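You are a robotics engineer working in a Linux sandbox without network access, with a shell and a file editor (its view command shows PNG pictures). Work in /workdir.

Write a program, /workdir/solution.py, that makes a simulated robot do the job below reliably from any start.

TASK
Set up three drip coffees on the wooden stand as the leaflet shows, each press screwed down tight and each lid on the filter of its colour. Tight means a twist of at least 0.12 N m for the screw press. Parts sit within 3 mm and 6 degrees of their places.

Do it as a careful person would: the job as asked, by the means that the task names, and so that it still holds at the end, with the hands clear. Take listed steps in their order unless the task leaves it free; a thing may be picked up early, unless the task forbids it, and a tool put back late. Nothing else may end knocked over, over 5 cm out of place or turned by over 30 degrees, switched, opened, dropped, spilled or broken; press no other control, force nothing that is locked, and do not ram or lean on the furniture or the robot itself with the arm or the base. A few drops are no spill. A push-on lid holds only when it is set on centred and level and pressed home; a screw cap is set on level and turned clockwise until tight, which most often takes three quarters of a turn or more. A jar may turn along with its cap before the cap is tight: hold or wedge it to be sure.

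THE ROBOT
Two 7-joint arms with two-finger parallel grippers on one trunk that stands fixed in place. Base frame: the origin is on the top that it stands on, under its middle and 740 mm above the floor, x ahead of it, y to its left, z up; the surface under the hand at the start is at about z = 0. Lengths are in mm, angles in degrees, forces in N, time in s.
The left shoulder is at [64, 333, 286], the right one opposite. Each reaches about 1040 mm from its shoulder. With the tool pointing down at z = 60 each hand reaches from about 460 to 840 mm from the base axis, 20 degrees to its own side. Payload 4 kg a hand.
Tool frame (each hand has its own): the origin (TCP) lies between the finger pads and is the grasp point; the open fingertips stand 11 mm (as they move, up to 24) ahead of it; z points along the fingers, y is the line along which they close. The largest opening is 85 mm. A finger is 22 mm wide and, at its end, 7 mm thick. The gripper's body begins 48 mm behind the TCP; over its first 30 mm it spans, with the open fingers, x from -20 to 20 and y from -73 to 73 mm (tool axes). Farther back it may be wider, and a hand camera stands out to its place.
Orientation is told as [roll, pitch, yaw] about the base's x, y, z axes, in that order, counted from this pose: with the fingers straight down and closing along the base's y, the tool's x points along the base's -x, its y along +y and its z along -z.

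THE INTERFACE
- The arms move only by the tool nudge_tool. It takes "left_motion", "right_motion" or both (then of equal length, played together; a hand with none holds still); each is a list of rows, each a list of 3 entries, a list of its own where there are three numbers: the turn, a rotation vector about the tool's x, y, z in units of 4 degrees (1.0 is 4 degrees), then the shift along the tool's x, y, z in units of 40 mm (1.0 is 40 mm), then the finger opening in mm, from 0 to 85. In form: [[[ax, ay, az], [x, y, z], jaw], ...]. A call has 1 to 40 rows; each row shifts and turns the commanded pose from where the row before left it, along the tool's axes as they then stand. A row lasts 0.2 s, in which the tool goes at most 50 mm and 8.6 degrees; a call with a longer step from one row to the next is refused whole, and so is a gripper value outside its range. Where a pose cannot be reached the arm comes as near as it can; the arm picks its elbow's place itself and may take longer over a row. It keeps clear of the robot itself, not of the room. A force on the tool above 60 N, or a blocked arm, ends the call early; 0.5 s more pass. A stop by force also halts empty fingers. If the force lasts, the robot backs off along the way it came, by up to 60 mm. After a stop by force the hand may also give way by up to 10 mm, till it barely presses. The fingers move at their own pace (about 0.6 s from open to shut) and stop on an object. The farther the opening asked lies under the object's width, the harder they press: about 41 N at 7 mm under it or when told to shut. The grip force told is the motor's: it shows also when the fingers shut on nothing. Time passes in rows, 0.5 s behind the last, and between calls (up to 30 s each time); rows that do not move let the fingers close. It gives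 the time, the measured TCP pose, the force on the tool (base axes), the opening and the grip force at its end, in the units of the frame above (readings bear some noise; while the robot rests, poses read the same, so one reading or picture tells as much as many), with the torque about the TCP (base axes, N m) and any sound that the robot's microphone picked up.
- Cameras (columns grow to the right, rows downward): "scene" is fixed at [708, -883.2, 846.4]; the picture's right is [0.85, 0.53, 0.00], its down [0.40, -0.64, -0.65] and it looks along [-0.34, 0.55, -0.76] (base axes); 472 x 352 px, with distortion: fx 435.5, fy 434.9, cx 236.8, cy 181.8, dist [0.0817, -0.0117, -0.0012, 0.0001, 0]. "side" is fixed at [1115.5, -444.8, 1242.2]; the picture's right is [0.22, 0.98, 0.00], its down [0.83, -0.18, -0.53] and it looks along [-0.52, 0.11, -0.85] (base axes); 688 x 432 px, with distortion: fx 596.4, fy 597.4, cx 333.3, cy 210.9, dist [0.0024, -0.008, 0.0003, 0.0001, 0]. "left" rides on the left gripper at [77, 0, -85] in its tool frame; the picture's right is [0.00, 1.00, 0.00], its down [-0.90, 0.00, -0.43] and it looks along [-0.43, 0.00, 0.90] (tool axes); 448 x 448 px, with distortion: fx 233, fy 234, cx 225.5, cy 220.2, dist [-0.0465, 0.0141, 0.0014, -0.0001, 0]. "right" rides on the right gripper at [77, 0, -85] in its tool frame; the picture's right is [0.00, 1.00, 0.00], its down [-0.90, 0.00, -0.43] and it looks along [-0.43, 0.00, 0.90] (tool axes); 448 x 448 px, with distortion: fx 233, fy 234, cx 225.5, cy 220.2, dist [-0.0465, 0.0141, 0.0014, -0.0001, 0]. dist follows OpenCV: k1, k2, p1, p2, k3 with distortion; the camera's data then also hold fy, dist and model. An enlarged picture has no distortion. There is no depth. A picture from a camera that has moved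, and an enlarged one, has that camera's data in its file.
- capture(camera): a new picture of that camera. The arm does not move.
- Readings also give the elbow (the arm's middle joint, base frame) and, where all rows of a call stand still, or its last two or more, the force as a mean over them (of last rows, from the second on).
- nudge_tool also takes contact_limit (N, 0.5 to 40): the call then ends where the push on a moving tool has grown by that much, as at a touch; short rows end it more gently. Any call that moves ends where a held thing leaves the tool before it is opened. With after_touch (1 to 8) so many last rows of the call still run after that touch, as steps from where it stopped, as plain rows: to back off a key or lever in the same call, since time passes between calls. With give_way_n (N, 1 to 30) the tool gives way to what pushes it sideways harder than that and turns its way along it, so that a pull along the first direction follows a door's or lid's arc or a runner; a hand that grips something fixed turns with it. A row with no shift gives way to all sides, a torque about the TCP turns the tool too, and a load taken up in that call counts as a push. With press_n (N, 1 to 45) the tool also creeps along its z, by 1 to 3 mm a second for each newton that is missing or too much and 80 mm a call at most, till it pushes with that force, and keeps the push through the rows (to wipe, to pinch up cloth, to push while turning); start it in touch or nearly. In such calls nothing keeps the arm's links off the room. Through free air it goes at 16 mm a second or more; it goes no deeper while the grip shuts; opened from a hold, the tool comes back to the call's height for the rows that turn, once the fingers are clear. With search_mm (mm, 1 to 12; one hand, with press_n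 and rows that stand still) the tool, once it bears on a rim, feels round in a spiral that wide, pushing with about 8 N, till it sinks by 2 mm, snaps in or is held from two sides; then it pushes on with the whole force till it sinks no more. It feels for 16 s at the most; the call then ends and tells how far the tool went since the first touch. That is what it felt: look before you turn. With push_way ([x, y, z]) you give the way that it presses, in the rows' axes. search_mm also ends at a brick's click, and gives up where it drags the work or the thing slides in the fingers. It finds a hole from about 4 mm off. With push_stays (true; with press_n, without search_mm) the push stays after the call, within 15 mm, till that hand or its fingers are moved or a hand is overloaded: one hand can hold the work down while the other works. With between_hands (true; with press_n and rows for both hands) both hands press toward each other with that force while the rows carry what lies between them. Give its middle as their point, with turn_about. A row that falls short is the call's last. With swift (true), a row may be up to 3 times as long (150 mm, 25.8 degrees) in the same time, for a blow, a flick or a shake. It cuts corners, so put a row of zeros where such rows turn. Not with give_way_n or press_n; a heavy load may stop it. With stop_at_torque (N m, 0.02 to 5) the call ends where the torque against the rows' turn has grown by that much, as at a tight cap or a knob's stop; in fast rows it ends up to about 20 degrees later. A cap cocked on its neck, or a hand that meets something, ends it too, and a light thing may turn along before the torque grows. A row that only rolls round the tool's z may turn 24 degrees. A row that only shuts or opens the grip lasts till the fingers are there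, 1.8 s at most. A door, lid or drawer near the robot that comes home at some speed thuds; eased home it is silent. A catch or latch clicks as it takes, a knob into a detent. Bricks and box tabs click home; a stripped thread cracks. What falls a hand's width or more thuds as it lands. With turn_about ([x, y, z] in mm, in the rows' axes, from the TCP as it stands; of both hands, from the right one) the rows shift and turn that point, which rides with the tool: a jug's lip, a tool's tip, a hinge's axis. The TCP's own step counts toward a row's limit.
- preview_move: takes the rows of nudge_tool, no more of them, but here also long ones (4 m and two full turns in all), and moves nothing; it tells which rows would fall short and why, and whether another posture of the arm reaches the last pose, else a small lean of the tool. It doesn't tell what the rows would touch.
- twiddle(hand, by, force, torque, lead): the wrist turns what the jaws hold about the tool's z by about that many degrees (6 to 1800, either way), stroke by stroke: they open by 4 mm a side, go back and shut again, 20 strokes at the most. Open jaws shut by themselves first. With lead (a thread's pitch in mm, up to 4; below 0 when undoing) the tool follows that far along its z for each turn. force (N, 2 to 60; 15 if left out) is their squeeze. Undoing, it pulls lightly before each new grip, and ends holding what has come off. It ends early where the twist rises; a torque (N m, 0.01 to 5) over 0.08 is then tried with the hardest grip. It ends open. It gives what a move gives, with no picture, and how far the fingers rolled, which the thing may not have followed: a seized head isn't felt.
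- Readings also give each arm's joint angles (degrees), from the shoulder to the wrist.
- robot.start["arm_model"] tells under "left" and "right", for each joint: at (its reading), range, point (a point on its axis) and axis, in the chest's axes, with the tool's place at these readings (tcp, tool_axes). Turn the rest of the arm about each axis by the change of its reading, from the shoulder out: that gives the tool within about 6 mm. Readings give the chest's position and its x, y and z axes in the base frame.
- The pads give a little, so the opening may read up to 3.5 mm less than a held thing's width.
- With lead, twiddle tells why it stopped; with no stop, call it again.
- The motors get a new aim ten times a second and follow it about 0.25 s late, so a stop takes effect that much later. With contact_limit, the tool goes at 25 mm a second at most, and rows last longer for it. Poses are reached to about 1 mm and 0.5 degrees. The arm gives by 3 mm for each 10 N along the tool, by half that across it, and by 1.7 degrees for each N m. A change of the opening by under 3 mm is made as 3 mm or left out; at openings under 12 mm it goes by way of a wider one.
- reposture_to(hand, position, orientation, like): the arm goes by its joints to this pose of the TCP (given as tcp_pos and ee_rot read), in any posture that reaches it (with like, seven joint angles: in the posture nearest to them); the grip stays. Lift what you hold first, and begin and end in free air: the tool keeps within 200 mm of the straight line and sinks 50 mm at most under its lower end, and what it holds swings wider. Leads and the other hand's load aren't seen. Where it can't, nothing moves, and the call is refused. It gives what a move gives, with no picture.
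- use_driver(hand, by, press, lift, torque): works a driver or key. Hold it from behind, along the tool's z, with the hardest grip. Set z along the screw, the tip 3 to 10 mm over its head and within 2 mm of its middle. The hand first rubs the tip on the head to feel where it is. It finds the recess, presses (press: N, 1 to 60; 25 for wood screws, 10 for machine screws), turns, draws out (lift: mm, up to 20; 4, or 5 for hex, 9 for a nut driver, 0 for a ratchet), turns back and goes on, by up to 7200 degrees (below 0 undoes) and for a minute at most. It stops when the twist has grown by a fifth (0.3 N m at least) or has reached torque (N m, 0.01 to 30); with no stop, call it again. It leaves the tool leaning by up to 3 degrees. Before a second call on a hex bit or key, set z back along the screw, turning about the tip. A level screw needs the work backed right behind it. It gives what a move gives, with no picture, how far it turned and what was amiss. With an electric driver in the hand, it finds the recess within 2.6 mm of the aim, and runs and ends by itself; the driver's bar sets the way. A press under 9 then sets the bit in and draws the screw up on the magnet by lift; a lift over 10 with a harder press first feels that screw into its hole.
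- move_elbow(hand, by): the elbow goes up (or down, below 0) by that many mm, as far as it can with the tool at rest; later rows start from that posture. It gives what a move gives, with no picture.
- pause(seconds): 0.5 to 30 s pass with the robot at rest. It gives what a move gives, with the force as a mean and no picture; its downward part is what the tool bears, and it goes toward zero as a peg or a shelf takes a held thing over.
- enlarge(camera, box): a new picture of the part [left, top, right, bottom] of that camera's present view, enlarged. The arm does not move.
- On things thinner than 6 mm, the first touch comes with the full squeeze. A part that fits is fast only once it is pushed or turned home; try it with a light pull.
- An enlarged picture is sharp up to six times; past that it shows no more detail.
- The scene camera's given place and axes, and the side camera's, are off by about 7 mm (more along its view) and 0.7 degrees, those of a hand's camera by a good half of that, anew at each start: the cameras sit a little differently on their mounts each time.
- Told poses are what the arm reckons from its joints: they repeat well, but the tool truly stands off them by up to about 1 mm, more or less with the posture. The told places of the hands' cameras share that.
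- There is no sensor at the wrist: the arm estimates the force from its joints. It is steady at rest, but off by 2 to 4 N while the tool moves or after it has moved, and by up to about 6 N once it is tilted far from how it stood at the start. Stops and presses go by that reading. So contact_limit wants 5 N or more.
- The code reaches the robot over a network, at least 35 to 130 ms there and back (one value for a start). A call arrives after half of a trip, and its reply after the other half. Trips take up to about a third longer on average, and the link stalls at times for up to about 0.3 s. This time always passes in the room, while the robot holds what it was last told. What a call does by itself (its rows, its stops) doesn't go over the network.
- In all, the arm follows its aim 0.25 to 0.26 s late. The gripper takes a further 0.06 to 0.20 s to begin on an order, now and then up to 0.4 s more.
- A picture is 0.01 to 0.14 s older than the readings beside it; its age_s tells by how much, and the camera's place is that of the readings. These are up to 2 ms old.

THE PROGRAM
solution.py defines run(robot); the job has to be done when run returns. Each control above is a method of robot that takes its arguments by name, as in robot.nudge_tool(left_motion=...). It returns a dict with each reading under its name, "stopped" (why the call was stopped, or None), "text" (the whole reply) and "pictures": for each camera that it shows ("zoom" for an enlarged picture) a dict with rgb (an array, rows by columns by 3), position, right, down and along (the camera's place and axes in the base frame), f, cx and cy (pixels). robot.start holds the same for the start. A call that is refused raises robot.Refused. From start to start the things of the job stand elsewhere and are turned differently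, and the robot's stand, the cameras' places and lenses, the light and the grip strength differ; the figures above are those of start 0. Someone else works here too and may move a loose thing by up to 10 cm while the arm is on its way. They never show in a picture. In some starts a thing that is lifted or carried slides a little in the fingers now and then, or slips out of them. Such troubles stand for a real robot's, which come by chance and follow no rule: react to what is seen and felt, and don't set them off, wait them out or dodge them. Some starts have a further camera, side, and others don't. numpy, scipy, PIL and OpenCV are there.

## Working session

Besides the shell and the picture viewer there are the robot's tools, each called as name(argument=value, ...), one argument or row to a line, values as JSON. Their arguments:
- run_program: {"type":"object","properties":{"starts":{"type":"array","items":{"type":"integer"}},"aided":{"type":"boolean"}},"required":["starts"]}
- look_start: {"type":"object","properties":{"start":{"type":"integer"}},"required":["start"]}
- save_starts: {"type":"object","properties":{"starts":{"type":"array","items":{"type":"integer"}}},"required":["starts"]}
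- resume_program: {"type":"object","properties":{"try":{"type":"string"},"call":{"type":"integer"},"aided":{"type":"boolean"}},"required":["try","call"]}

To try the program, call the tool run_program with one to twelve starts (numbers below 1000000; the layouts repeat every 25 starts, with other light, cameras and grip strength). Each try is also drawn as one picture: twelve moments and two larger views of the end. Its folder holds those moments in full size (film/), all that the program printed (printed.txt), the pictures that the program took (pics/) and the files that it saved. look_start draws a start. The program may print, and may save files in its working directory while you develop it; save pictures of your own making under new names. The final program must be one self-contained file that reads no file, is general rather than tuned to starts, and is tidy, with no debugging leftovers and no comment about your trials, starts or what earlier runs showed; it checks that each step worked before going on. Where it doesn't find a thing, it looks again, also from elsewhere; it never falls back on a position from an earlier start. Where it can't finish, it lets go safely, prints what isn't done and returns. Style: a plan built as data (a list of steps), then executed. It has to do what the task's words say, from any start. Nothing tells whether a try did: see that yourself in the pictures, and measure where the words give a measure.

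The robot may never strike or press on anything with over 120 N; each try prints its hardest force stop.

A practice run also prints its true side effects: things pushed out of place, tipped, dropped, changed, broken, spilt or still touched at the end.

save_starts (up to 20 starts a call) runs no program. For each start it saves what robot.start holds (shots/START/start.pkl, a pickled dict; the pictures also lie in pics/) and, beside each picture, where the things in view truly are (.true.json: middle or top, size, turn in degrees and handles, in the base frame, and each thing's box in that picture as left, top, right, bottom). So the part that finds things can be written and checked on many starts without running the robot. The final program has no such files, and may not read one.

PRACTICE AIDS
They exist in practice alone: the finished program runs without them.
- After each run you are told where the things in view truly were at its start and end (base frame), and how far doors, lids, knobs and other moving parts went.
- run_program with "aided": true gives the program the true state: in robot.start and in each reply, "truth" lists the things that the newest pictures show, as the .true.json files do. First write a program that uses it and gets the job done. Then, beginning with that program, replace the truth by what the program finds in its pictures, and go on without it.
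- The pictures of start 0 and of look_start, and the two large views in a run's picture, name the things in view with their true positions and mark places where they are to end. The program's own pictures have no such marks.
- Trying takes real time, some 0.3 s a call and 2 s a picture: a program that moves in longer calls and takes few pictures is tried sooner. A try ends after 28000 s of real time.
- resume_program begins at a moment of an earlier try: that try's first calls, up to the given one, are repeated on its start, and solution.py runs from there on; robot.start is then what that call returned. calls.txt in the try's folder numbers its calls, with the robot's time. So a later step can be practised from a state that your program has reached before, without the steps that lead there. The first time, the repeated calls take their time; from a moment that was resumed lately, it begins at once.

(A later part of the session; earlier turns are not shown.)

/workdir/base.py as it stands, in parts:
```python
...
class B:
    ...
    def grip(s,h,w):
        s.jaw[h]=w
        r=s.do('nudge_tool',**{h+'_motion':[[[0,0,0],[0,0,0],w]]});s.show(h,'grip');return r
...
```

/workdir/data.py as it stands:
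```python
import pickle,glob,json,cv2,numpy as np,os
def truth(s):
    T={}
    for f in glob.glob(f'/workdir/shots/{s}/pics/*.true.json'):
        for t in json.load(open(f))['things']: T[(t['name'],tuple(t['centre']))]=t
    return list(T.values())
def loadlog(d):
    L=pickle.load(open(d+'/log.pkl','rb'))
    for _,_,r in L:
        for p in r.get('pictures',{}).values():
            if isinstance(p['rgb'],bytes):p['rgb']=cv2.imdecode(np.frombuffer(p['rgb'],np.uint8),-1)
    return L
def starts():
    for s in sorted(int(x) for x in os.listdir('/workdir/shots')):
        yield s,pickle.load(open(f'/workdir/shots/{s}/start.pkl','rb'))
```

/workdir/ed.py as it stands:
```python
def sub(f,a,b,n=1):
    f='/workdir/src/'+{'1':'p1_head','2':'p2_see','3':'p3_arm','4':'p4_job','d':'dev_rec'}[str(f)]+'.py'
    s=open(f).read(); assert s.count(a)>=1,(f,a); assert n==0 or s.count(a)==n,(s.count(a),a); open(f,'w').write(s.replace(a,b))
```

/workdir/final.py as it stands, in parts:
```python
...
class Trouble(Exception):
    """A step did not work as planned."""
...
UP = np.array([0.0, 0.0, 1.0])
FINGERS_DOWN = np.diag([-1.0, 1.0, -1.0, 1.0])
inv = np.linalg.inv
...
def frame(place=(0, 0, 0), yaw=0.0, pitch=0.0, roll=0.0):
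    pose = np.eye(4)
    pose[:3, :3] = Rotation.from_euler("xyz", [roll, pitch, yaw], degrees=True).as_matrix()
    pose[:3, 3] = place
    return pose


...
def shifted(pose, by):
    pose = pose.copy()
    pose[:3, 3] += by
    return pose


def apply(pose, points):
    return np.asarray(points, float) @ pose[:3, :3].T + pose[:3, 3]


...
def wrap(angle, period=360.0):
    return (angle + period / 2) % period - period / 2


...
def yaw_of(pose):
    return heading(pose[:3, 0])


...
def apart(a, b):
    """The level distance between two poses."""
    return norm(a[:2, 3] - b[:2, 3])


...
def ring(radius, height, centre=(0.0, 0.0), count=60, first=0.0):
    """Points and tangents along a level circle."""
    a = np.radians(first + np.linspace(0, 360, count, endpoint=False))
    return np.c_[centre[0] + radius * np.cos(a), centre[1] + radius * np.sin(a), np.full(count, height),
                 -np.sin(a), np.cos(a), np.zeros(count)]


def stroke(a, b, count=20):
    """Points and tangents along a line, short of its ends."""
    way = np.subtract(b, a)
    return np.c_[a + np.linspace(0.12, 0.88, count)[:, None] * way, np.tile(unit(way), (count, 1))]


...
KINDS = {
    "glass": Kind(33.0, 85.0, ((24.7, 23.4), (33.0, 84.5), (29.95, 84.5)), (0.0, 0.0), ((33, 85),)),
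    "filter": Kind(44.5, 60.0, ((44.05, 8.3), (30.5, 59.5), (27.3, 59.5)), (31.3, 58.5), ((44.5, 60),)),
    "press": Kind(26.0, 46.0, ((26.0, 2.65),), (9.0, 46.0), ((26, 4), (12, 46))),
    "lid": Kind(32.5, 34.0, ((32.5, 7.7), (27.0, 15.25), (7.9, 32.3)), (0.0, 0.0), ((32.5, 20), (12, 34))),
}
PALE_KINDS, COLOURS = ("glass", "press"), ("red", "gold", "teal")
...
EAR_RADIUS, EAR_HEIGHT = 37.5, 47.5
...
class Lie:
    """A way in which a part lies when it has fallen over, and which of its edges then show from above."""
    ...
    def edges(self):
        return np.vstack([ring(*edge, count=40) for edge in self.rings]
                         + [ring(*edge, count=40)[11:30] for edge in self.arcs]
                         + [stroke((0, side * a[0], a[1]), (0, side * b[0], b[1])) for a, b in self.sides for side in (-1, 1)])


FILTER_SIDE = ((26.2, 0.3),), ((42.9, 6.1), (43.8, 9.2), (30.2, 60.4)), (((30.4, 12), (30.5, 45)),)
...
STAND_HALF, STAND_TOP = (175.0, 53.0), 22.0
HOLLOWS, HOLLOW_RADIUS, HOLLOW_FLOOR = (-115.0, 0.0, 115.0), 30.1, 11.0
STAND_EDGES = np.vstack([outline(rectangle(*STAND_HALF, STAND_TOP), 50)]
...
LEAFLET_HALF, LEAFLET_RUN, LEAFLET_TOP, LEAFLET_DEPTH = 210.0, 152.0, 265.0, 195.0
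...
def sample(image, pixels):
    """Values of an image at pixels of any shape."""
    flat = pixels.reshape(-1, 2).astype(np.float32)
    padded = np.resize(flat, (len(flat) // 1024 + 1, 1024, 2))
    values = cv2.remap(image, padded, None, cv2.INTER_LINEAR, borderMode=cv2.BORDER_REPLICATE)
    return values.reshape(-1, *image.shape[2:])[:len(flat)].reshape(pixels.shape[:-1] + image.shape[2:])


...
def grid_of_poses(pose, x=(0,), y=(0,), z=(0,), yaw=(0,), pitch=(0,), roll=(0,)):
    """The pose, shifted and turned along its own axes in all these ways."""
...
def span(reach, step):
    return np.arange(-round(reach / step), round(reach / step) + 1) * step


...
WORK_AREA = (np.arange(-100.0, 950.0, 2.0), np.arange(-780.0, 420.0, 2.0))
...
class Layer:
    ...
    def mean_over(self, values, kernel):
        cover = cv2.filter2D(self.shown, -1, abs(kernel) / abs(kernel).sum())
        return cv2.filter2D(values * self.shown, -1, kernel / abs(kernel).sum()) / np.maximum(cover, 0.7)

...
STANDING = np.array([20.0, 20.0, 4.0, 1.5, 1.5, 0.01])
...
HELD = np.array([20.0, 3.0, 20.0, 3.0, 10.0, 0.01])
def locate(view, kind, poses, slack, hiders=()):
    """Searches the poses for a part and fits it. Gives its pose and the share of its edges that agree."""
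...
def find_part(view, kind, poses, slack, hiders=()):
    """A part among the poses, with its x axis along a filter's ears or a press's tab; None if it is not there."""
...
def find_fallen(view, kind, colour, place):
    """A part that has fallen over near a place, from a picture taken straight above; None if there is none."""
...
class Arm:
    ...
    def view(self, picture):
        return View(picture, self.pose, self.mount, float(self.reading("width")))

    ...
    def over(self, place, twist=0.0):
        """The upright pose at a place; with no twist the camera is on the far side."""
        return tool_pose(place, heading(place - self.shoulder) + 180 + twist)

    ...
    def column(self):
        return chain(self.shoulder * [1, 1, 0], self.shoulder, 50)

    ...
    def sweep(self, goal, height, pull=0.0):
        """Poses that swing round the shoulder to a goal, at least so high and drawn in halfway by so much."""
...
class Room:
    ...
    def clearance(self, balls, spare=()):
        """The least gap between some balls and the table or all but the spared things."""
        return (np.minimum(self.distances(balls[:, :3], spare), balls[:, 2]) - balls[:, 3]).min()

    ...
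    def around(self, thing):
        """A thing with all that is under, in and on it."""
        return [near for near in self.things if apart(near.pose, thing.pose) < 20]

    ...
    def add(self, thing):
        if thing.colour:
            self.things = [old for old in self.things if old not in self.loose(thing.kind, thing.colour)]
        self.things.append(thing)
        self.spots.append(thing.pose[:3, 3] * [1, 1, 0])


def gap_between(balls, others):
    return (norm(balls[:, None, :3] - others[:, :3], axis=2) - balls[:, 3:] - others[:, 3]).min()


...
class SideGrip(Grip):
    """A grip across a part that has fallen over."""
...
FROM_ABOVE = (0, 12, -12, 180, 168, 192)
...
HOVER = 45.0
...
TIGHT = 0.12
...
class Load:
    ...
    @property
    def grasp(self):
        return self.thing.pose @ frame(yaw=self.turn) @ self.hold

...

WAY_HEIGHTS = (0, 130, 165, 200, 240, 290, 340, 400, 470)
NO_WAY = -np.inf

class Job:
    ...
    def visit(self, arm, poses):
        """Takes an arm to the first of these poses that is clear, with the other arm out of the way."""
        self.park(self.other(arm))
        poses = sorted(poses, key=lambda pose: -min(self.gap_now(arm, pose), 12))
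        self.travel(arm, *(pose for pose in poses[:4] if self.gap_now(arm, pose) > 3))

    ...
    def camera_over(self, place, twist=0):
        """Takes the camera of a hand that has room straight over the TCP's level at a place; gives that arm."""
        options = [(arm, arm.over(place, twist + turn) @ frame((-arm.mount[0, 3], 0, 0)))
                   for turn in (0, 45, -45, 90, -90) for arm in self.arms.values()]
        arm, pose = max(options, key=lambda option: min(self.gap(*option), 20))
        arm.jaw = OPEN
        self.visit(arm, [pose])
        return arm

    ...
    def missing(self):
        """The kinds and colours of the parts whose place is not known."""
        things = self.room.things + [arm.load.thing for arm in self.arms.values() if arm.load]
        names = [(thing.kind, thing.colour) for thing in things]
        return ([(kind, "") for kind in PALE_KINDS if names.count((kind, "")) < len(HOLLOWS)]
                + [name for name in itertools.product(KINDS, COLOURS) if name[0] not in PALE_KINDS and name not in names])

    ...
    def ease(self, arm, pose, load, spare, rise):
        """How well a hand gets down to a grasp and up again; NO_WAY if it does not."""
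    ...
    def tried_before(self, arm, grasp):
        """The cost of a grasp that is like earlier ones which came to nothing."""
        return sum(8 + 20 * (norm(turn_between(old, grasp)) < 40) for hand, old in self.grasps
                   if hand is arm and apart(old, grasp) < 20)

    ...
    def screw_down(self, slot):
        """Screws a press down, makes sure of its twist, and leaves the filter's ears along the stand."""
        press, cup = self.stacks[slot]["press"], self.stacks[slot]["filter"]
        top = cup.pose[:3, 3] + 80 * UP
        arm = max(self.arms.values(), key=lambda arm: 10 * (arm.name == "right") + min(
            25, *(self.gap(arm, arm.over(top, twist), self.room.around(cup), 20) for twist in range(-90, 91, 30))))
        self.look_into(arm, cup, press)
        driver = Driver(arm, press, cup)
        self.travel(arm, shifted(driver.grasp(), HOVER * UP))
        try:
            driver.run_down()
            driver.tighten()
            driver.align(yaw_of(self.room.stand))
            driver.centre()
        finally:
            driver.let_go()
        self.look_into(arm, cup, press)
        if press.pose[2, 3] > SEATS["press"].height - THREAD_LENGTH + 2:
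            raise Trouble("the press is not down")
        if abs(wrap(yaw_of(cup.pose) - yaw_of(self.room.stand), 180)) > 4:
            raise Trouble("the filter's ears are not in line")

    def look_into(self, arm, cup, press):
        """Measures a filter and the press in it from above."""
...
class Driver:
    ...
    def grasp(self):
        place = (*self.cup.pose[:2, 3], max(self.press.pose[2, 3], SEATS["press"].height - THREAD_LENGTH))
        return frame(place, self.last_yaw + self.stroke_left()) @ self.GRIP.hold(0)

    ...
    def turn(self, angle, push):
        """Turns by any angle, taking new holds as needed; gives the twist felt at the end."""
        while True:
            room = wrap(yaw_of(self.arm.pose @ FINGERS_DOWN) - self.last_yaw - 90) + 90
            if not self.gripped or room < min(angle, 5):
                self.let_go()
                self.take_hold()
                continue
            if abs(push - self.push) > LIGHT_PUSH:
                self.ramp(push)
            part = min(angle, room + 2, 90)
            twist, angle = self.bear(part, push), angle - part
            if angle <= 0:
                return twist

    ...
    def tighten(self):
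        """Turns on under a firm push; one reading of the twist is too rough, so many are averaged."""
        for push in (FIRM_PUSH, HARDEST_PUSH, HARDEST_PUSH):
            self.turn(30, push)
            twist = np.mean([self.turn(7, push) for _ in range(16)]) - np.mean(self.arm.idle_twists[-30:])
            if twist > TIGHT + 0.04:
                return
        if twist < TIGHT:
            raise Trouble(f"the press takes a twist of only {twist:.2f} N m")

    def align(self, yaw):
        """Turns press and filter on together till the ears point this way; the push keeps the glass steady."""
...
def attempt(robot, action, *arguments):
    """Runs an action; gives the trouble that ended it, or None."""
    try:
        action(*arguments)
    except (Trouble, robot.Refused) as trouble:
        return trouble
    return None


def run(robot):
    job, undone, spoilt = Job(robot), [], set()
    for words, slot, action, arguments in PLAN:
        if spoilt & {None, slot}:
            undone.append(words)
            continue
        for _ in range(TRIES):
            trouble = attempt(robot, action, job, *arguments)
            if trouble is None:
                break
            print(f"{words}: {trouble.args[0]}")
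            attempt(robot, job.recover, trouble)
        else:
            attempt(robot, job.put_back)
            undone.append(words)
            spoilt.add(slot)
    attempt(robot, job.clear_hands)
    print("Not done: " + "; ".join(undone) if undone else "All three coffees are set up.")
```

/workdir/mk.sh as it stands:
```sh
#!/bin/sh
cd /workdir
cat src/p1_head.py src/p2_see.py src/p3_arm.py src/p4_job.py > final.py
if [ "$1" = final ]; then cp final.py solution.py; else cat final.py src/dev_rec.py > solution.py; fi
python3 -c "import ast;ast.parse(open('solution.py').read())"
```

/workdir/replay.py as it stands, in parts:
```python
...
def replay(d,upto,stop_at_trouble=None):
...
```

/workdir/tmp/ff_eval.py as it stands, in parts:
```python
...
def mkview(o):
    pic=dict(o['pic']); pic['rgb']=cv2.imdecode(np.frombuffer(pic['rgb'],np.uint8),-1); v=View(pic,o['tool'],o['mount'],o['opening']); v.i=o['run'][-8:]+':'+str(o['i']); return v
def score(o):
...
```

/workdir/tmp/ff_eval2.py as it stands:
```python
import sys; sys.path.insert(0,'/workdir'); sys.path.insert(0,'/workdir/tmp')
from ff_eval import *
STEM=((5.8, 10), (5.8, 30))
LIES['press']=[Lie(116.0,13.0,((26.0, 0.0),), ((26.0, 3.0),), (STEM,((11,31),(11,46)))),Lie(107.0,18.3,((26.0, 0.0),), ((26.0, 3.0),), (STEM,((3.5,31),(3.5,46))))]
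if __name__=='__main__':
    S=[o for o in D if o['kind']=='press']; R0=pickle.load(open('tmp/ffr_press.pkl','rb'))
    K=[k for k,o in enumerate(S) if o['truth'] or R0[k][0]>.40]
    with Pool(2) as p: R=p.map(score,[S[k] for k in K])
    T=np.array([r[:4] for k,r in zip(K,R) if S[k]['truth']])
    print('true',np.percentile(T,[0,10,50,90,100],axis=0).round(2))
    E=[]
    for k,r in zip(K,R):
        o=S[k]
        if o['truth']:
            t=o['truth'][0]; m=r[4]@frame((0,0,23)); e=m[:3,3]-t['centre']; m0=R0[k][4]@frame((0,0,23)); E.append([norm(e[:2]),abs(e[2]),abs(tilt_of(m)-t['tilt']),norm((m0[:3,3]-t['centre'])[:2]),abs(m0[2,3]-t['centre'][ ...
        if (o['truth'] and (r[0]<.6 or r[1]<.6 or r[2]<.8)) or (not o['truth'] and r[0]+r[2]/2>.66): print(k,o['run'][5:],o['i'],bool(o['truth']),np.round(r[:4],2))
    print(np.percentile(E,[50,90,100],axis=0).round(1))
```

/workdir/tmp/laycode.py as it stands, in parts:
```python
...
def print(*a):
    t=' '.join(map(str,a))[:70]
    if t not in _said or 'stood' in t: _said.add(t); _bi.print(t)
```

View /workdir/tmp/o.png

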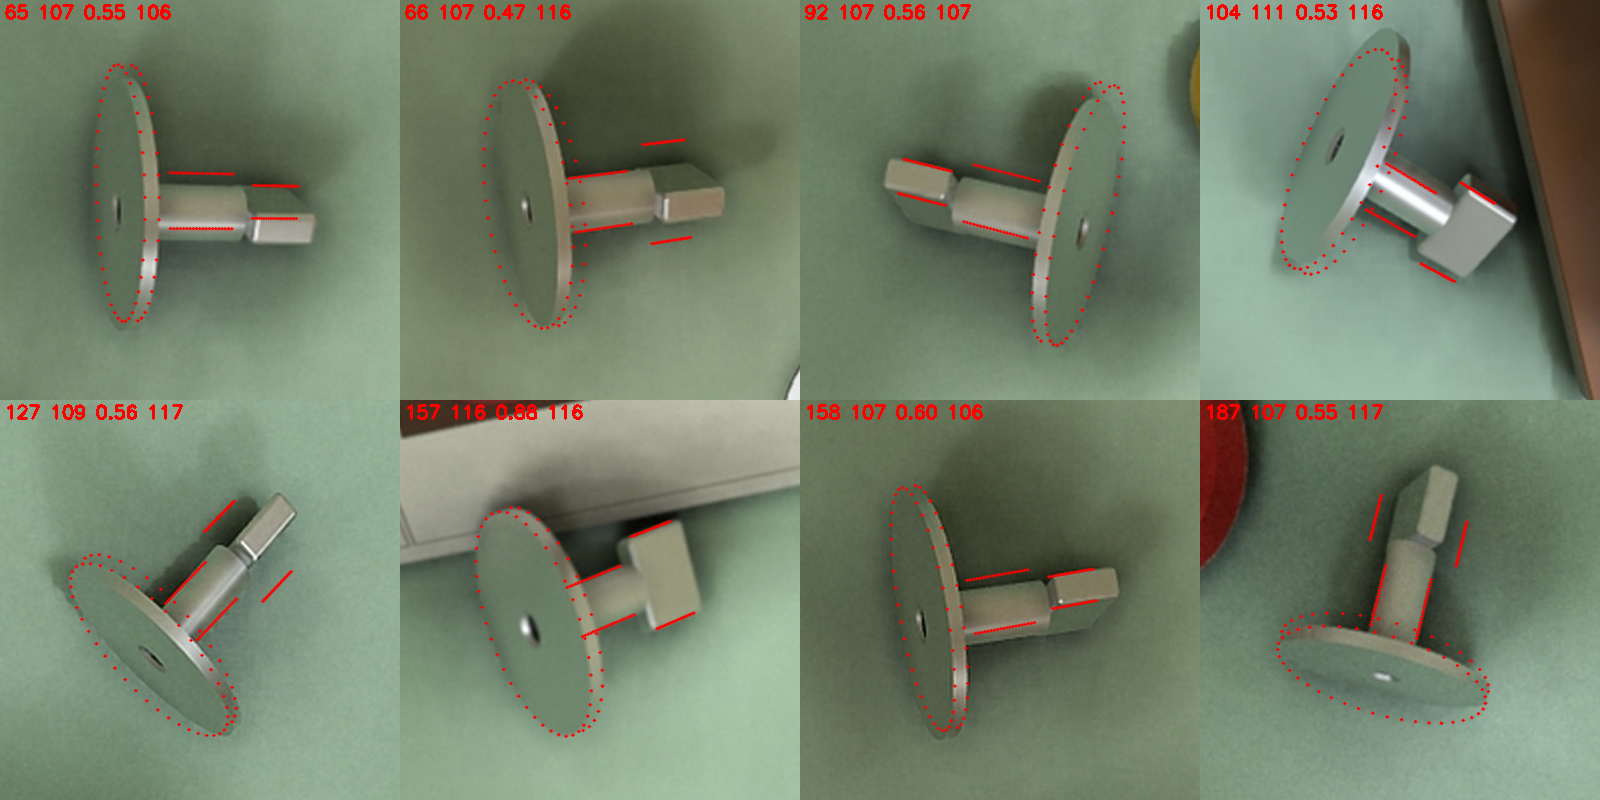

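```bash
cd /workdir && sed -i 's/^LIES\[.press.\]=.*/LIES["press"]=[Lie(109.0,17.5,((26.0, 0.0),), ((26.0, 3.0),), (STEM,)),Lie(116.0,13.0,((26.0, 0.0),), ((26.0, 3.0),), (STEM,((11,31),(11,46))))]/' tmp/ff_eval2.py && timeout 570 python3 tmp/ff_eval2.py
```

```text
true [[  0.53   0.75   0.72 -10.99]
 [  0.78   0.93   0.95  -1.04]
 [  0.88   1.     1.    -0.21]
 [  0.94   1.     1.     0.89]
 [  0.96   1.     1.    12.05]]
10 026_start26 433 False [  0.49   1.     0.49 -24.7 ]
75 028_start76 363 False [ 0.96  1.    0.96 -0.05]
76 028_start76 366 False [ 0.89  0.93  0.98 -0.15]
77 028_start76 411 False [  0.39   1.     0.63 -41.64]
99 029_start81 351 False [0.93 1.   1.   0.38]
100 029_start85 203 False [0.98 1.   1.   0.33]
104 031_start109 1729 True [  0.53   1.     0.84 -10.99]
131 032_start137 714 False [ 0.27  0.    0.82 21.19]
134 032_start137 759 False [0.31 0.   0.73 4.84]
148 032_start137 921 False [  0.46   1.     0.58 -36.37]
157 033_start151 318 True [0.88 0.75 0.72 1.95]
159 034_start176 102 False [0.44 1.   0.45 9.94]
199 034_start178 216 False [  0.54   1.     0.45 -10.37]
[[ 0.6  0.7  0.3  1.1  1.2]
 [ 1.1  1.9  2.3  2.5  3.2]
 [ 3.2 14.   5.3 11.  15.6]]
```

```bash
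cd /workdir && python3 - <<'E'
from ed import sub
sub(2,'''    "press": [Lie(112.0, 16.0, ((26.0, 0.0),), ((26.0, 3.0),), (((5.8, 10), (5.8, 30)),))],''',
'''    "press": [Lie(109.0, 17.5, *PRESS_DISC, (PRESS_STEM,)), Lie(116.0, 13.0, *PRESS_DISC, (PRESS_STEM, PRESS_TAB))],''')
sub(2,'''LIES = {''','''PRESS_DISC, PRESS_STEM, PRESS_TAB = (((26.0, 0.0),), ((26.0, 3.0),)), ((5.8, 10), (5.8, 30)), ((11.0, 31), (11.0, 46))
LIES = {''')
sub(2,'inside > 0.4 and around > 0.3:','inside > 0.4 and agreement + around / 2 > 0.75:')
sub(4,'''    pitches: tuple      # of the fingers, from the part's axis
''','''    pitches: tuple      # of the fingers, from the part's axis
    overhung: bool = False      # the fingers have to come along their own line
''')
sub(4,'SideGrip(11.6, 26.0, 17.5, 4.0, FROM_ABOVE, (80, 90))','SideGrip(11.6, 32.0, 18.0, 5.0, FROM_ABOVE, (80, 88), True)')
sub(4,'yield ease - abs(load.turn) / 2 - self.tried_before(arm, load.grasp), load','yield ease - abs(load.turn) / 2 - 30 * grip.overhung - self.tried_before(arm, load.grasp), load')
sub(4,'''        self.visit(arm, [shifted(load.grasp, (HOVER + rise) * UP) for rise in (20, 50, 80)])
''','''        back = -load.grasp[:3, 2] if load.grip.overhung else UP
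        self.visit(arm, [shifted(load.grasp, (HOVER + rise) * back) for rise in (20, 50, 80)])
''')
E
./mk.sh; cat > tmp/ff_eval3.py <<'E'
import sys; sys.path.insert(0,'/workdir'); sys.path.insert(0,'/workdir/tmp')
from ff_eval import *
def f(o):
    v=mkview(o); cols=[''] if o['kind'] in PALE_KINDS else [o['truth'][0]['name'].split()[0]]
    return find_fallen(v,o['kind'],cols[0],frame((o['x'],o['y'],0)))
if __name__=='__main__':
    seen=set(); S=[]
    for o in D:
        if o['truth'] and o['kind']!='press':
            key=(o['run'],tuple(o['truth'][0]['centre']))
            if key not in seen: seen.add(key); S.append(o)
    with Pool(2) as p: R=p.map(f,S)
    print(len(S))
    for o,r in zip(S,R):
        if r is None: print(o['run'],o['i'],o['kind'],o['truth'][0]['tilt'],o['res'][:30])
E
(cat final.py; echo "import random"; cat tmp/laycode.py src/dev_rec.py) > solution.py; (timeout 900 python3 tmp/ff_eval3.py > tmp/ff3.txt 2>&1 &)
```

```text
(no output)
```

run_program(
  starts=[176,178,181],
  aided=true,
)

```text
start 176: the program ran to its end; ended at 423 s after 219 calls; force stops 0; side effects: none; picture: runs/035_start176/film.png
truly, at the start (base frame, mm): coffee stand middle [339.0, -184.0, 11.0], turned -46.0 degrees; milk glass middle [346.0, -4.0, 43.0], turned 64.0 degrees; red drip filter middle [200.0, 47.0, 30.0], turned 115.0 degrees; red filter lid middle [737.0, -272.0, 17.0], turned 58.0 degrees; milk glass middle [430.0, -109.0, 43.0], turned -96.0 degrees; gold drip filter middle [173.0, 199.0, 30.0], turned -45.0 degrees; gold filter lid middle [704.0, -452.0, 17.0], turned 154.0 degrees; milk glass middle [413.0, 73.0, 43.0], turned 139.0 degrees; teal drip filter middle [130.0, -178.0, 30.0], turned -118.0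 degrees; teal filter lid middle [469.0, -472.0, 17.0], turned -106.0 degrees; screw press middle [527.0, -187.0, 23.0], turned -49.0 degrees; screw press middle [393.0, -381.0, 23.0], turned 142.0 degrees; screw press middle [541.0, -77.0, 23.0], turned 62.0 degrees; leaflet middle [589.0, 130.0, 133.0], turned -47.0 degrees
truly, at the end (base frame, mm): coffee stand middle [339.0, -184.0, 11.0], turned -46.0 degrees; milk glass middle [346.0, -4.0, 43.0], turned 64.0 degrees; red drip filter middle [200.0, 47.0, 30.0], turned 115.0 degrees; red filter lid middle [737.0, -272.0, 17.0], turned 58.0 degrees; milk glass middle [430.0, -109.0, 43.0], turned -96.0 degrees; gold drip filter middle [173.0, 199.0, 30.0], turned -45.0 degrees; gold filter lid middle [704.0, -452.0, 17.0], turned 154.0 degrees; milk glass middle [413.0, 73.0, 43.0], turned 139.0 degrees; teal drip filter middle [130.0, -178.0, 30.0], turned -118.0 degrees; teal filter lid middle [469.0, -472.0, 17.0], turned -106.0 degrees; screw press middle [606.0, -208.0, 23.0], turned -179.0 degrees; screw press middle [393.0, -381.0, 23.0], turned 142.0 degrees; screw press middle [580.0, -308.0, 23.0], turned -26.0 degrees; leaflet middle [589.0, 130.0, 133.0], turned -47.0 degrees
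  stood up press 109
  stood up press 109
again: the press is not where it was
All three coffees are set up.

start 178: the program ran to its end; ended at 510 s after 266 calls; force stops 0; side effects: none; picture: runs/035_start178/film.png
truly, at the start (base frame, mm): coffee stand middle [289.0, -135.0, 11.0], turned -45.0 degrees; milk glass middle [424.0, 82.0, 43.0], turned 44.0 degrees; red drip filter middle [113.0, 47.0, 30.0], turned -34.0 degrees; red filter lid middle [640.0, -192.0, 17.0], turned -139.0 degrees; milk glass middle [330.0, 149.0, 43.0], turned -146.0 degrees; gold drip filter middle [200.0, 239.0, 30.0], turned -64.0 degrees; gold filter lid middle [438.0, -104.0, 17.0], turned -40.0 degrees; milk glass middle [515.0, -12.0, 43.0], turned 59.0 degrees; teal drip filter middle [359.0, -26.0, 30.0], turned -138.0 degrees; teal filter lid middle [220.0, -274.0, 17.0], turned -124.0 degrees; screw press middle [453.0, -466.0, 23.0], turned 81.0 degrees; screw press middle [449.0, -324.0, 23.0], turned 75.0 degrees; screw press middle [558.0, -87.0, 23.0], turned -41.0 degrees; leaflet middle [555.0, 172.0, 133.0], turned -46.0 degrees
truly, at the end (base frame, mm): coffee stand middle [289.0, -135.0, 11.0], turned -45.0 degrees; milk glass middle [424.0, 82.0, 43.0], turned 44.0 degrees; red drip filter middle [113.0, 47.0, 30.0], turned -34.0 degrees; red filter lid middle [640.0, -192.0, 17.0], turned -139.0 degrees; milk glass middle [330.0, 149.0, 43.0], turned -146.0 degrees; gold drip filter middle [200.0, 239.0, 30.0], turned -64.0 degrees; gold filter lid middle [438.0, -104.0, 17.0], turned -40.0 degrees; milk glass middle [515.0, -12.0, 43.0], turned 59.0 degrees; teal drip filter middle [359.0, -26.0, 30.0], turned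 -138.0 degrees; teal filter lid middle [220.0, -274.0, 17.0], turned -124.0 degrees; screw press middle [582.0, -79.0, 23.0], turned 81.0 degrees; screw press middle [449.0, -324.0, 23.0], turned 75.0 degrees; screw press middle [493.0, -177.0, 23.0], turned 4.0 degrees; leaflet middle [555.0, 172.0, 133.0], turned -46.0 degrees
  stood up press 107
again: the press is not where it was
again: the right arm was stopped: stopped in row 14 (right hand): the 
All three coffees are set up.

start 181: the program ran to its end; ended at 466 s after 226 calls; force stops 0; side effects: none; picture: runs/035_start181/film.png
truly, at the start (base frame, mm): coffee stand middle [372.0, -203.0, 11.0], turned -47.0 degrees; milk glass middle [210.0, -217.0, 43.0], turned -174.0 degrees; red drip filter middle [130.0, -82.0, 30.0], turned 126.0 degrees; red filter lid middle [582.0, -217.0, 17.0], turned 43.0 degrees; milk glass middle [735.0, -299.0, 43.0], turned -95.0 degrees; gold drip filter middle [226.0, 105.0, 30.0], turned 23.0 degrees; gold filter lid middle [507.0, -464.0, 17.0], turned -163.0 degrees; milk glass middle [493.0, -14.0, 43.0], turned 45.0 degrees; teal drip filter middle [302.0, -308.0, 30.0], turned 49.0 degrees; teal filter lid middle [642.0, -519.0, 17.0], turned -98.0 degrees; screw press middle [379.0, -420.0, 23.0], turned 63.0 degrees; screw press middle [572.0, -376.0, 23.0], turned 137.0 degrees; screw press middle [431.0, -91.0, 23.0], turned -156.0 degrees; leaflet middle [631.0, 71.0, 133.0], turned -46.0 degrees
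truly, at the end (base frame, mm): coffee stand middle [372.0, -203.0, 11.0], turned -47.0 degrees; milk glass middle [210.0, -217.0, 43.0], turned -174.0 degrees; red drip filter middle [130.0, -82.0, 30.0], turned 126.0 degrees; red filter lid middle [582.0, -217.0, 17.0], turned 43.0 degrees; milk glass middle [735.0, -299.0, 43.0], turned -95.0 degrees; gold drip filter middle [226.0, 105.0, 30.0], turned 23.0 degrees; gold filter lid middle [507.0, -464.0, 17.0], turned -163.0 degrees; milk glass middle [493.0, -14.0, 43.0], turned 45.0 degrees; teal drip filter middle [302.0, -308.0, 30.0], turned 49.0 degrees; teal filter lid middle [642.0, -519.0, 17.0], turned -98.0 degrees; screw press middle [379.0, -420.0, 23.0], turned 63.0 degrees; screw press middle [611.0, -340.0, 23.0], turned -104.0 degrees; screw press middle [502.0, -143.0, 23.0], turned 74.0 degrees
  stood up press 107
  stood up press 109
  stood up press 109
  stood up press 107
All three coffees are set up.
```

```bash
cd /workdir && cat tmp/ff3.txt; ./mk.sh; awk 'length>120{print FILENAME":"FNR": "length}' src/p[1-4]*.py | wc -l; awk 'length>125{print FILENAME":"FNR": "length}' src/p[1-4]*.py; python3 - <<'E'
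import ast,re,collections
src=open('/workdir/final.py').read(); t=ast.parse(src)
names=set()
for n in ast.walk(t):
    if isinstance(n,(ast.FunctionDef,ast.ClassDef)): names.add(n.name)
    if isinstance(n,ast.Name) and isinstance(n.ctx,ast.Store): names.add(n.id)
    if isinstance(n,ast.Attribute) and isinstance(n.ctx,ast.Store): names.add(n.attr)
    if isinstance(n,ast.arg): names.add(n.arg)
    if isinstance(n,ast.alias): names.add(n.asname or n.name)
print([n for n in names if len(re.findall(r'\b'+n+r'\b',src))<2])
# unused locals / args
for f in ast.walk(t):
    if isinstance(f,ast.FunctionDef):
        st={n.id for n in ast.walk(f) if isinstance(n,ast.Name) and isinstance(n.ctx,ast.Store)}|{a.arg for a in f.args.args}
        ld={n.id for n in ast.walk(f) if isinstance(n,ast.Name) and isinstance(n.ctx,ast.Load)}
        if st-ld-{'_','self'}: print(f.name,st-ld-{'_','self'})
E
```

```text
99
runs/030_start77 209 filter 156 None
17
src/p2_see.py:62: 127
src/p2_see.py:345: 127
src/p2_see.py:351: 134
src/p4_job.py:776: 131
['__str__', 'HOLLOW_FLOOR']
reach {'lean'}
```

```bash
cd /workdir && awk 'length>120{print FILENAME":"FNR": "$0}' src/p[1-4]*.py
```

```text
src/p2_see.py:45: PRESS_HOLES = np.vstack([ring(10.0, 3.0, count=8), ring(16.25, 3.0, count=14, first=9.0), ring(22.5, 3.0, count=20)])[:, :3]
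src/p2_see.py:62:                          + [stroke((0, side * a[0], a[1]), (0, side * b[0], b[1])) for a, b in self.sides for side in (-1, 1)])
src/p2_see.py:69:     "filter": [Lie(105.0, 37.0, *FILTER_SIDE), Lie(92.0, 43.5, *FILTER_SIDE), Lie(180.0, 30.0, ((43.0, 7.0), (26.3, 0.0)))],
src/p2_see.py:163:     return cv2.morphologyEx(image, cv2.MORPH_CLOSE, cv2.getStructuringElement(cv2.MORPH_ELLIPSE, (2 * int(radius) + 1,) * 2))
src/p2_see.py:345:         return self.mean_over(sample(self.view.masks[mask], self.pixels), 1.0 * ((self.RADII >= inner) & (self.RADII < outer)))
src/p2_see.py:351:     return [(cell, frame((WORK_AREA[0][cell[1]], WORK_AREA[1][cell[0]], 0))) for cell in sorted(cells, key=lambda cell: -score[cell])]
src/p2_see.py:508:     poses = grid_of_poses(pose @ pivot, x=span(1.5, 0.5), z=span(3, 0.5), pitch=span(14, 1), roll=span(5, 1)) @ inv(pivot)
src/p2_see.py:517:     points = apply(pose, np.vstack([ring(radius, EAR_HEIGHT, count=360)[:, :3] for radius in EAR_RADIUS + span(3, 1.5)]))
src/p2_see.py:571:         pose = find_part(view, kind, grid_of_poses(frame(place * [1, 1, 0]), span(7, 1), span(7, 1), span(12, 4)), STANDING)
src/p4_job.py:208:         return min(self.room.clearance(balls, spare), gap_between(balls, robot) - 10, gap_between(hand, arm.column()) - 10)
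src/p4_job.py:219:         ways += [arm.sweep(goal, height, pull) for height in WAY_HEIGHTS if height >= lowest for pull in (0, 120, -120, 240)]
src/p4_job.py:245:         self.visit(arm, (arm.over(place + rise * UP, twist + turn) for rise in (0, 50) for turn in (0, 45, -45, 90, -90)))
src/p4_job.py:263:                 + [name for name in itertools.product(KINDS, COLOURS) if name[0] not in PALE_KINDS and name not in names])
src/p4_job.py:331:                     if not known and (kind, colour) in self.missing() and all(apart(patch, old) > 30 for old in examined):
src/p4_job.py:364:         self.room.wall = max(LEAFLET_DEPTH + 10, *(apply(inv(leaflet), arm.shoulder)[1] + 90 for arm in self.arms.values()))
src/p4_job.py:503:             if thing not in self.room.things or self.ease(arm, load.grasp, load, self.room.around(thing), HOVER) == NO_WAY:
src/p4_job.py:776:         swing = wrap(yaw_of(grasp @ FINGERS_DOWN) - self.last_yaw - 90) - wrap(yaw_of(arm.aim @ FINGERS_DOWN) - self.last_yaw - 90)
```

```bash
cd /workdir && python3 - <<'E'
from ed import sub
sub(2,'''PRESS_HOLES = np.vstack([ring(10.0, 3.0, count=8), ring(16.25, 3.0, count=14, first=9.0), ring(22.5, 3.0, count=20)])[:, :3]''',
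'''PRESS_HOLES = np.vstack([ring(10.0, 3.0, count=8), ring(16.25, 3.0, count=14, first=9.0),
                         ring(22.5, 3.0, count=20)])[:, :3]''')
sub(2,'''        return np.vstack([ring(*edge, count=40) for edge in self.rings]
                         + [ring(*edge, count=40)[11:30] for edge in self.arcs]
                         + [stroke((0, side * a[0], a[1]), (0, side * b[0], b[1])) for a, b in self.sides for side in (-1, 1)])''',
'''        lines = [stroke((0, side * a[0], a[1]), (0, side * b[0], b[1])) for a, b in self.sides for side in (-1, 1)]
        return np.vstack([ring(*edge, count=40) for edge in self.rings]
                         + [ring(*edge, count=40)[11:30] for edge in self.arcs] + lines)''')
sub(2,'''Lie(92.0, 43.5, *FILTER_SIDE), Lie(180.0,''','''Lie(92.0, 43.5, *FILTER_SIDE),
               Lie(180.0,''')
sub(2,'''    return cv2.morphologyEx(image, cv2.MORPH_CLOSE, cv2.getStructuringElement(cv2.MORPH_ELLIPSE, (2 * int(radius) + 1,) * 2))''',
'''    disc = cv2.getStructuringElement(cv2.MORPH_ELLIPSE, (2 * int(radius) + 1,) * 2)
    return cv2.morphologyEx(image, cv2.MORPH_CLOSE, disc)''')
sub(2,'''        return self.mean_over(sample(self.view.masks[mask], self.pixels), 1.0 * ((self.RADII >= inner) & (self.RADII < outer)))''',
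'''        band = 1.0 * ((self.RADII >= inner) & (self.RADII < outer))
        return self.mean_over(sample(self.view.masks[mask], self.pixels), band)''')
sub(2,'''    return [(cell, frame((WORK_AREA[0][cell[1]], WORK_AREA[1][cell[0]], 0))) for cell in sorted(cells, key=lambda cell: -score[cell])]''',
'''    return [(cell, frame((WORK_AREA[0][cell[1]], WORK_AREA[1][cell[0]], 0)))
            for cell in sorted(cells, key=lambda cell: -score[cell])]''')
sub(2,'''    poses = grid_of_poses(pose @ pivot, x=span(1.5, 0.5), z=span(3, 0.5), pitch=span(14, 1), roll=span(5, 1)) @ inv(pivot)
    pose, agreement = locate(view, kind, poses, HELD)''','''    poses = grid_of_poses(pose @ pivot, x=span(1.5, 0.5), z=span(3, 0.5), pitch=span(14, 1), roll=span(5, 1))
    pose, agreement = locate(view, kind, poses @ inv(pivot), HELD)''')
sub(2,'''    points = apply(pose, np.vstack([ring(radius, EAR_HEIGHT, count=360)[:, :3] for radius in EAR_RADIUS + span(3, 1.5)]))''',
'''    rings = [ring(radius, EAR_HEIGHT, count=360)[:, :3] for radius in EAR_RADIUS + span(3, 1.5)]
    points = apply(pose, np.vstack(rings))''')
sub(2,'''        pose = find_part(view, kind, grid_of_poses(frame(place * [1, 1, 0]), span(7, 1), span(7, 1), span(12, 4)), STANDING)''',
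'''        poses = grid_of_poses(frame(place * [1, 1, 0]), span(7, 1), span(7, 1), span(12, 4))
        pose = find_part(view, kind, poses, STANDING)''')
sub(2,'HOLLOWS, HOLLOW_RADIUS, HOLLOW_FLOOR = (-115.0, 0.0, 115.0), 30.1, 11.0','HOLLOWS, HOLLOW_RADIUS = (-115.0, 0.0, 115.0), 30.1')
sub(4,'''        return min(self.room.clearance(balls, spare), gap_between(balls, robot) - 10, gap_between(hand, arm.column()) - 10)''',
'''        to_robot = min(gap_between(balls, robot), gap_between(hand, arm.column()))
        return min(self.room.clearance(balls, spare), to_robot - 10)''')
sub(4,'''        ways += [arm.sweep(goal, height, pull) for height in WAY_HEIGHTS if height >= lowest for pull in (0, 120, -120, 240)]''',
'''        ways += [arm.sweep(goal, height, pull) for height in WAY_HEIGHTS if height >= lowest for pull in WAY_PULLS]''')
sub(4,'''NO_WAY = -np.inf''','''WAY_PULLS = (0, 120, -120, 240)
NO_WAY = -np.inf''')
sub(4,'''        self.visit(arm, (arm.over(place + rise * UP, twist + turn) for rise in (0, 50) for turn in (0, 45, -45, 90, -90)))''',
'''        self.visit(arm, (arm.over(place + rise * UP, twist + turn) for rise in (0, 50) for turn in LOOKING_TURNS))''')
sub(4,'''for turn in (0, 45, -45, 90, -90) for arm in self.arms.values()]''','''for turn in LOOKING_TURNS for arm in self.arms.values()]''')
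sub(4,'''WAY_HEIGHTS =''','''LOOKING_TURNS = (0, 45, -45, 90, -90)
WAY_HEIGHTS =''')
sub(4,'''        return ([(kind, "") for kind in PALE_KINDS if names.count((kind, "")) < len(HOLLOWS)]
                + [name for name in itertools.product(KINDS, COLOURS) if name[0] not in PALE_KINDS and name not in names])''',
'''        coloured = [(kind, colour) for kind in KINDS if kind not in PALE_KINDS for colour in COLOURS]
        return ([(kind, "") for kind in PALE_KINDS if names.count((kind, "")) < len(HOLLOWS)]
                + [name for name in coloured if name not in names])''')
sub(4,'''                    if not known and (kind, colour) in self.missing() and all(apart(patch, old) > 30 for old in examined):''',
'''                    new = all(apart(patch, old) > 30 for old in examined)
                    if new and not known and (kind, colour) in self.missing():''')
sub(4,'''        self.room.wall = max(LEAFLET_DEPTH + 10, *(apply(inv(leaflet), arm.shoulder)[1] + 90 for arm in self.arms.values()))''',
'''        shoulders = apply(inv(leaflet), [arm.shoulder for arm in self.arms.values()])
        self.room.wall = max(LEAFLET_DEPTH + 10, shoulders[:, 1].max() + 90)''')
sub(4,'''            if thing not in self.room.things or self.ease(arm, load.grasp, load, self.room.around(thing), HOVER) == NO_WAY:''',
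'''            blocked = self.ease(arm, load.grasp, load, self.room.around(thing), HOVER) == NO_WAY
            if blocked or thing not in self.room.things:''')
sub(4,'''        swing = wrap(yaw_of(grasp @ FINGERS_DOWN) - self.last_yaw - 90) - wrap(yaw_of(arm.aim @ FINGERS_DOWN) - self.last_yaw - 90)''',
'''        swing = self.room_to_turn(grasp) - self.room_to_turn(arm.aim)''')
sub(4,'''            room = wrap(yaw_of(self.arm.pose @ FINGERS_DOWN) - self.last_yaw - 90) + 90
''','''            room = self.room_to_turn(self.arm.pose)
''')
sub(4,'''    def grasp(self):
        place =''','''    def room_to_turn(self, tool):
        """How far the hand can turn from a pose till the stroke's end."""
        return wrap(yaw_of(tool @ FINGERS_DOWN) - self.last_yaw - 90) + 90

    def grasp(self):
        place =''')
sub(4,'''        """Turns on under a firm push; one reading of the twist is too rough, so many are averaged."""''',
'''        """Turns on under a firm push; gives the twist, as the mean of many readings since one is too rough."""''')
sub(4,'''            if twist > TIGHT + 0.04:
                return
        if twist < TIGHT:
            raise Trouble(f"the press takes a twist of only {twist:.2f} N m")
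''','''            if twist > TIGHT + 0.04:
                break
        if twist < TIGHT:
            raise Trouble(f"the press takes a twist of only {twist:.2f} N m")
        return twist
''')
sub(4,'''            driver.tighten()
''','''            twist = driver.tighten()
''')
sub(4,'''            raise Trouble("the filter's ears are not in line")
''','''            raise Trouble("the filter's ears are not in line")
        print(f"Press {slot + 1} is tight, with a twist of {twist:.2f} N m.")
''')
sub(4,'''    except (Trouble, robot.Refused) as trouble:''','''    except (Trouble, robot.Refused, ValueError) as trouble:     # the last from a fit that has nothing to go by''')
sub(4,'''    attempt(robot, job.clear_hands)''','''    attempt(robot, job.put_back)
    attempt(robot, job.clear_hands)''')
sub(4,'''        else:
            attempt(robot, job.put_back)
            undone''','''        else:
            attempt(robot, job.put_back)
            undone''')
E
./mk.sh; awk 'length>120{print FILENAME":"FNR": "$0}' src/p[1-4]*.py; tail -32 final.py; grep -n "^$" -c final.py; grep -n -B1 -A3 "^# ---" final.py | head -60 | grep -c .; python3 - <<'E'
import re
s=open('/workdir/final.py').read()
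print([s[m.end():m.end()+30] for m in re.finditer(r'\n\n\n\n',s)])
E
```

```text
    + [(f"set lid {slot + 1} in place", slot, Job.set_in_place, ("lid", slot)) for slot in SLOTS])
TRIES = 10


def attempt(robot, action, *arguments):
    """Runs an action; gives the trouble that ended it, or None."""
    try:
        action(*arguments)
    except (Trouble, robot.Refused, ValueError) as trouble:     # the last from a fit that has nothing to go by
        return trouble
    return None


def run(robot):
    job, undone, spoilt = Job(robot), [], set()
    for words, slot, action, arguments in PLAN:
        if spoilt & {None, slot}:
            undone.append(words)
            continue
        for _ in range(TRIES):
            trouble = attempt(robot, action, job, *arguments)
            if trouble is None:
                break
            print(f"{words}: {trouble.args[0]}")
            attempt(robot, job.recover, trouble)
        else:
            attempt(robot, job.put_back)
            undone.append(words)
            spoilt.add(slot)
    attempt(robot, job.put_back)
    attempt(robot, job.clear_hands)
    print("Not done: " + "; ".join(undone) if undone else "All three coffees are set up.")
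334
60
[]
```

```bash
cd /workdir && (timeout 560 python3 -c "
from replay import *
job,_=replay('033_start150',9999)" > tmp/r1.txt 2>&1 &) ; timeout 560 python3 -c "
from replay import *
job,_=replay('033_start151',9999)" 2>&1 | tail -8; sleep 60; tail -8 tmp/r1.txt
```

```text
set press 1 in place: the right arm was stopped: stopped in row 15 (right hand): the held thing left the tool; the commanded pose is now the measured one
diverged at 319 capture preview_move
stopped at 318 capture
Press 1 is tight, with a twist of 0.26 N m.
Press 2 is tight, with a twist of 0.18 N m.
Press 3 is tight, with a twist of 0.24 N m.
All three coffees are set up.
```

```bash
cd /workdir && ./mk.sh final && cp -r src src_036 && cmp final.py solution.py && grep -nE "open\(|pickle|truth|TRUE" solution.py
```

```text
(no output)
```

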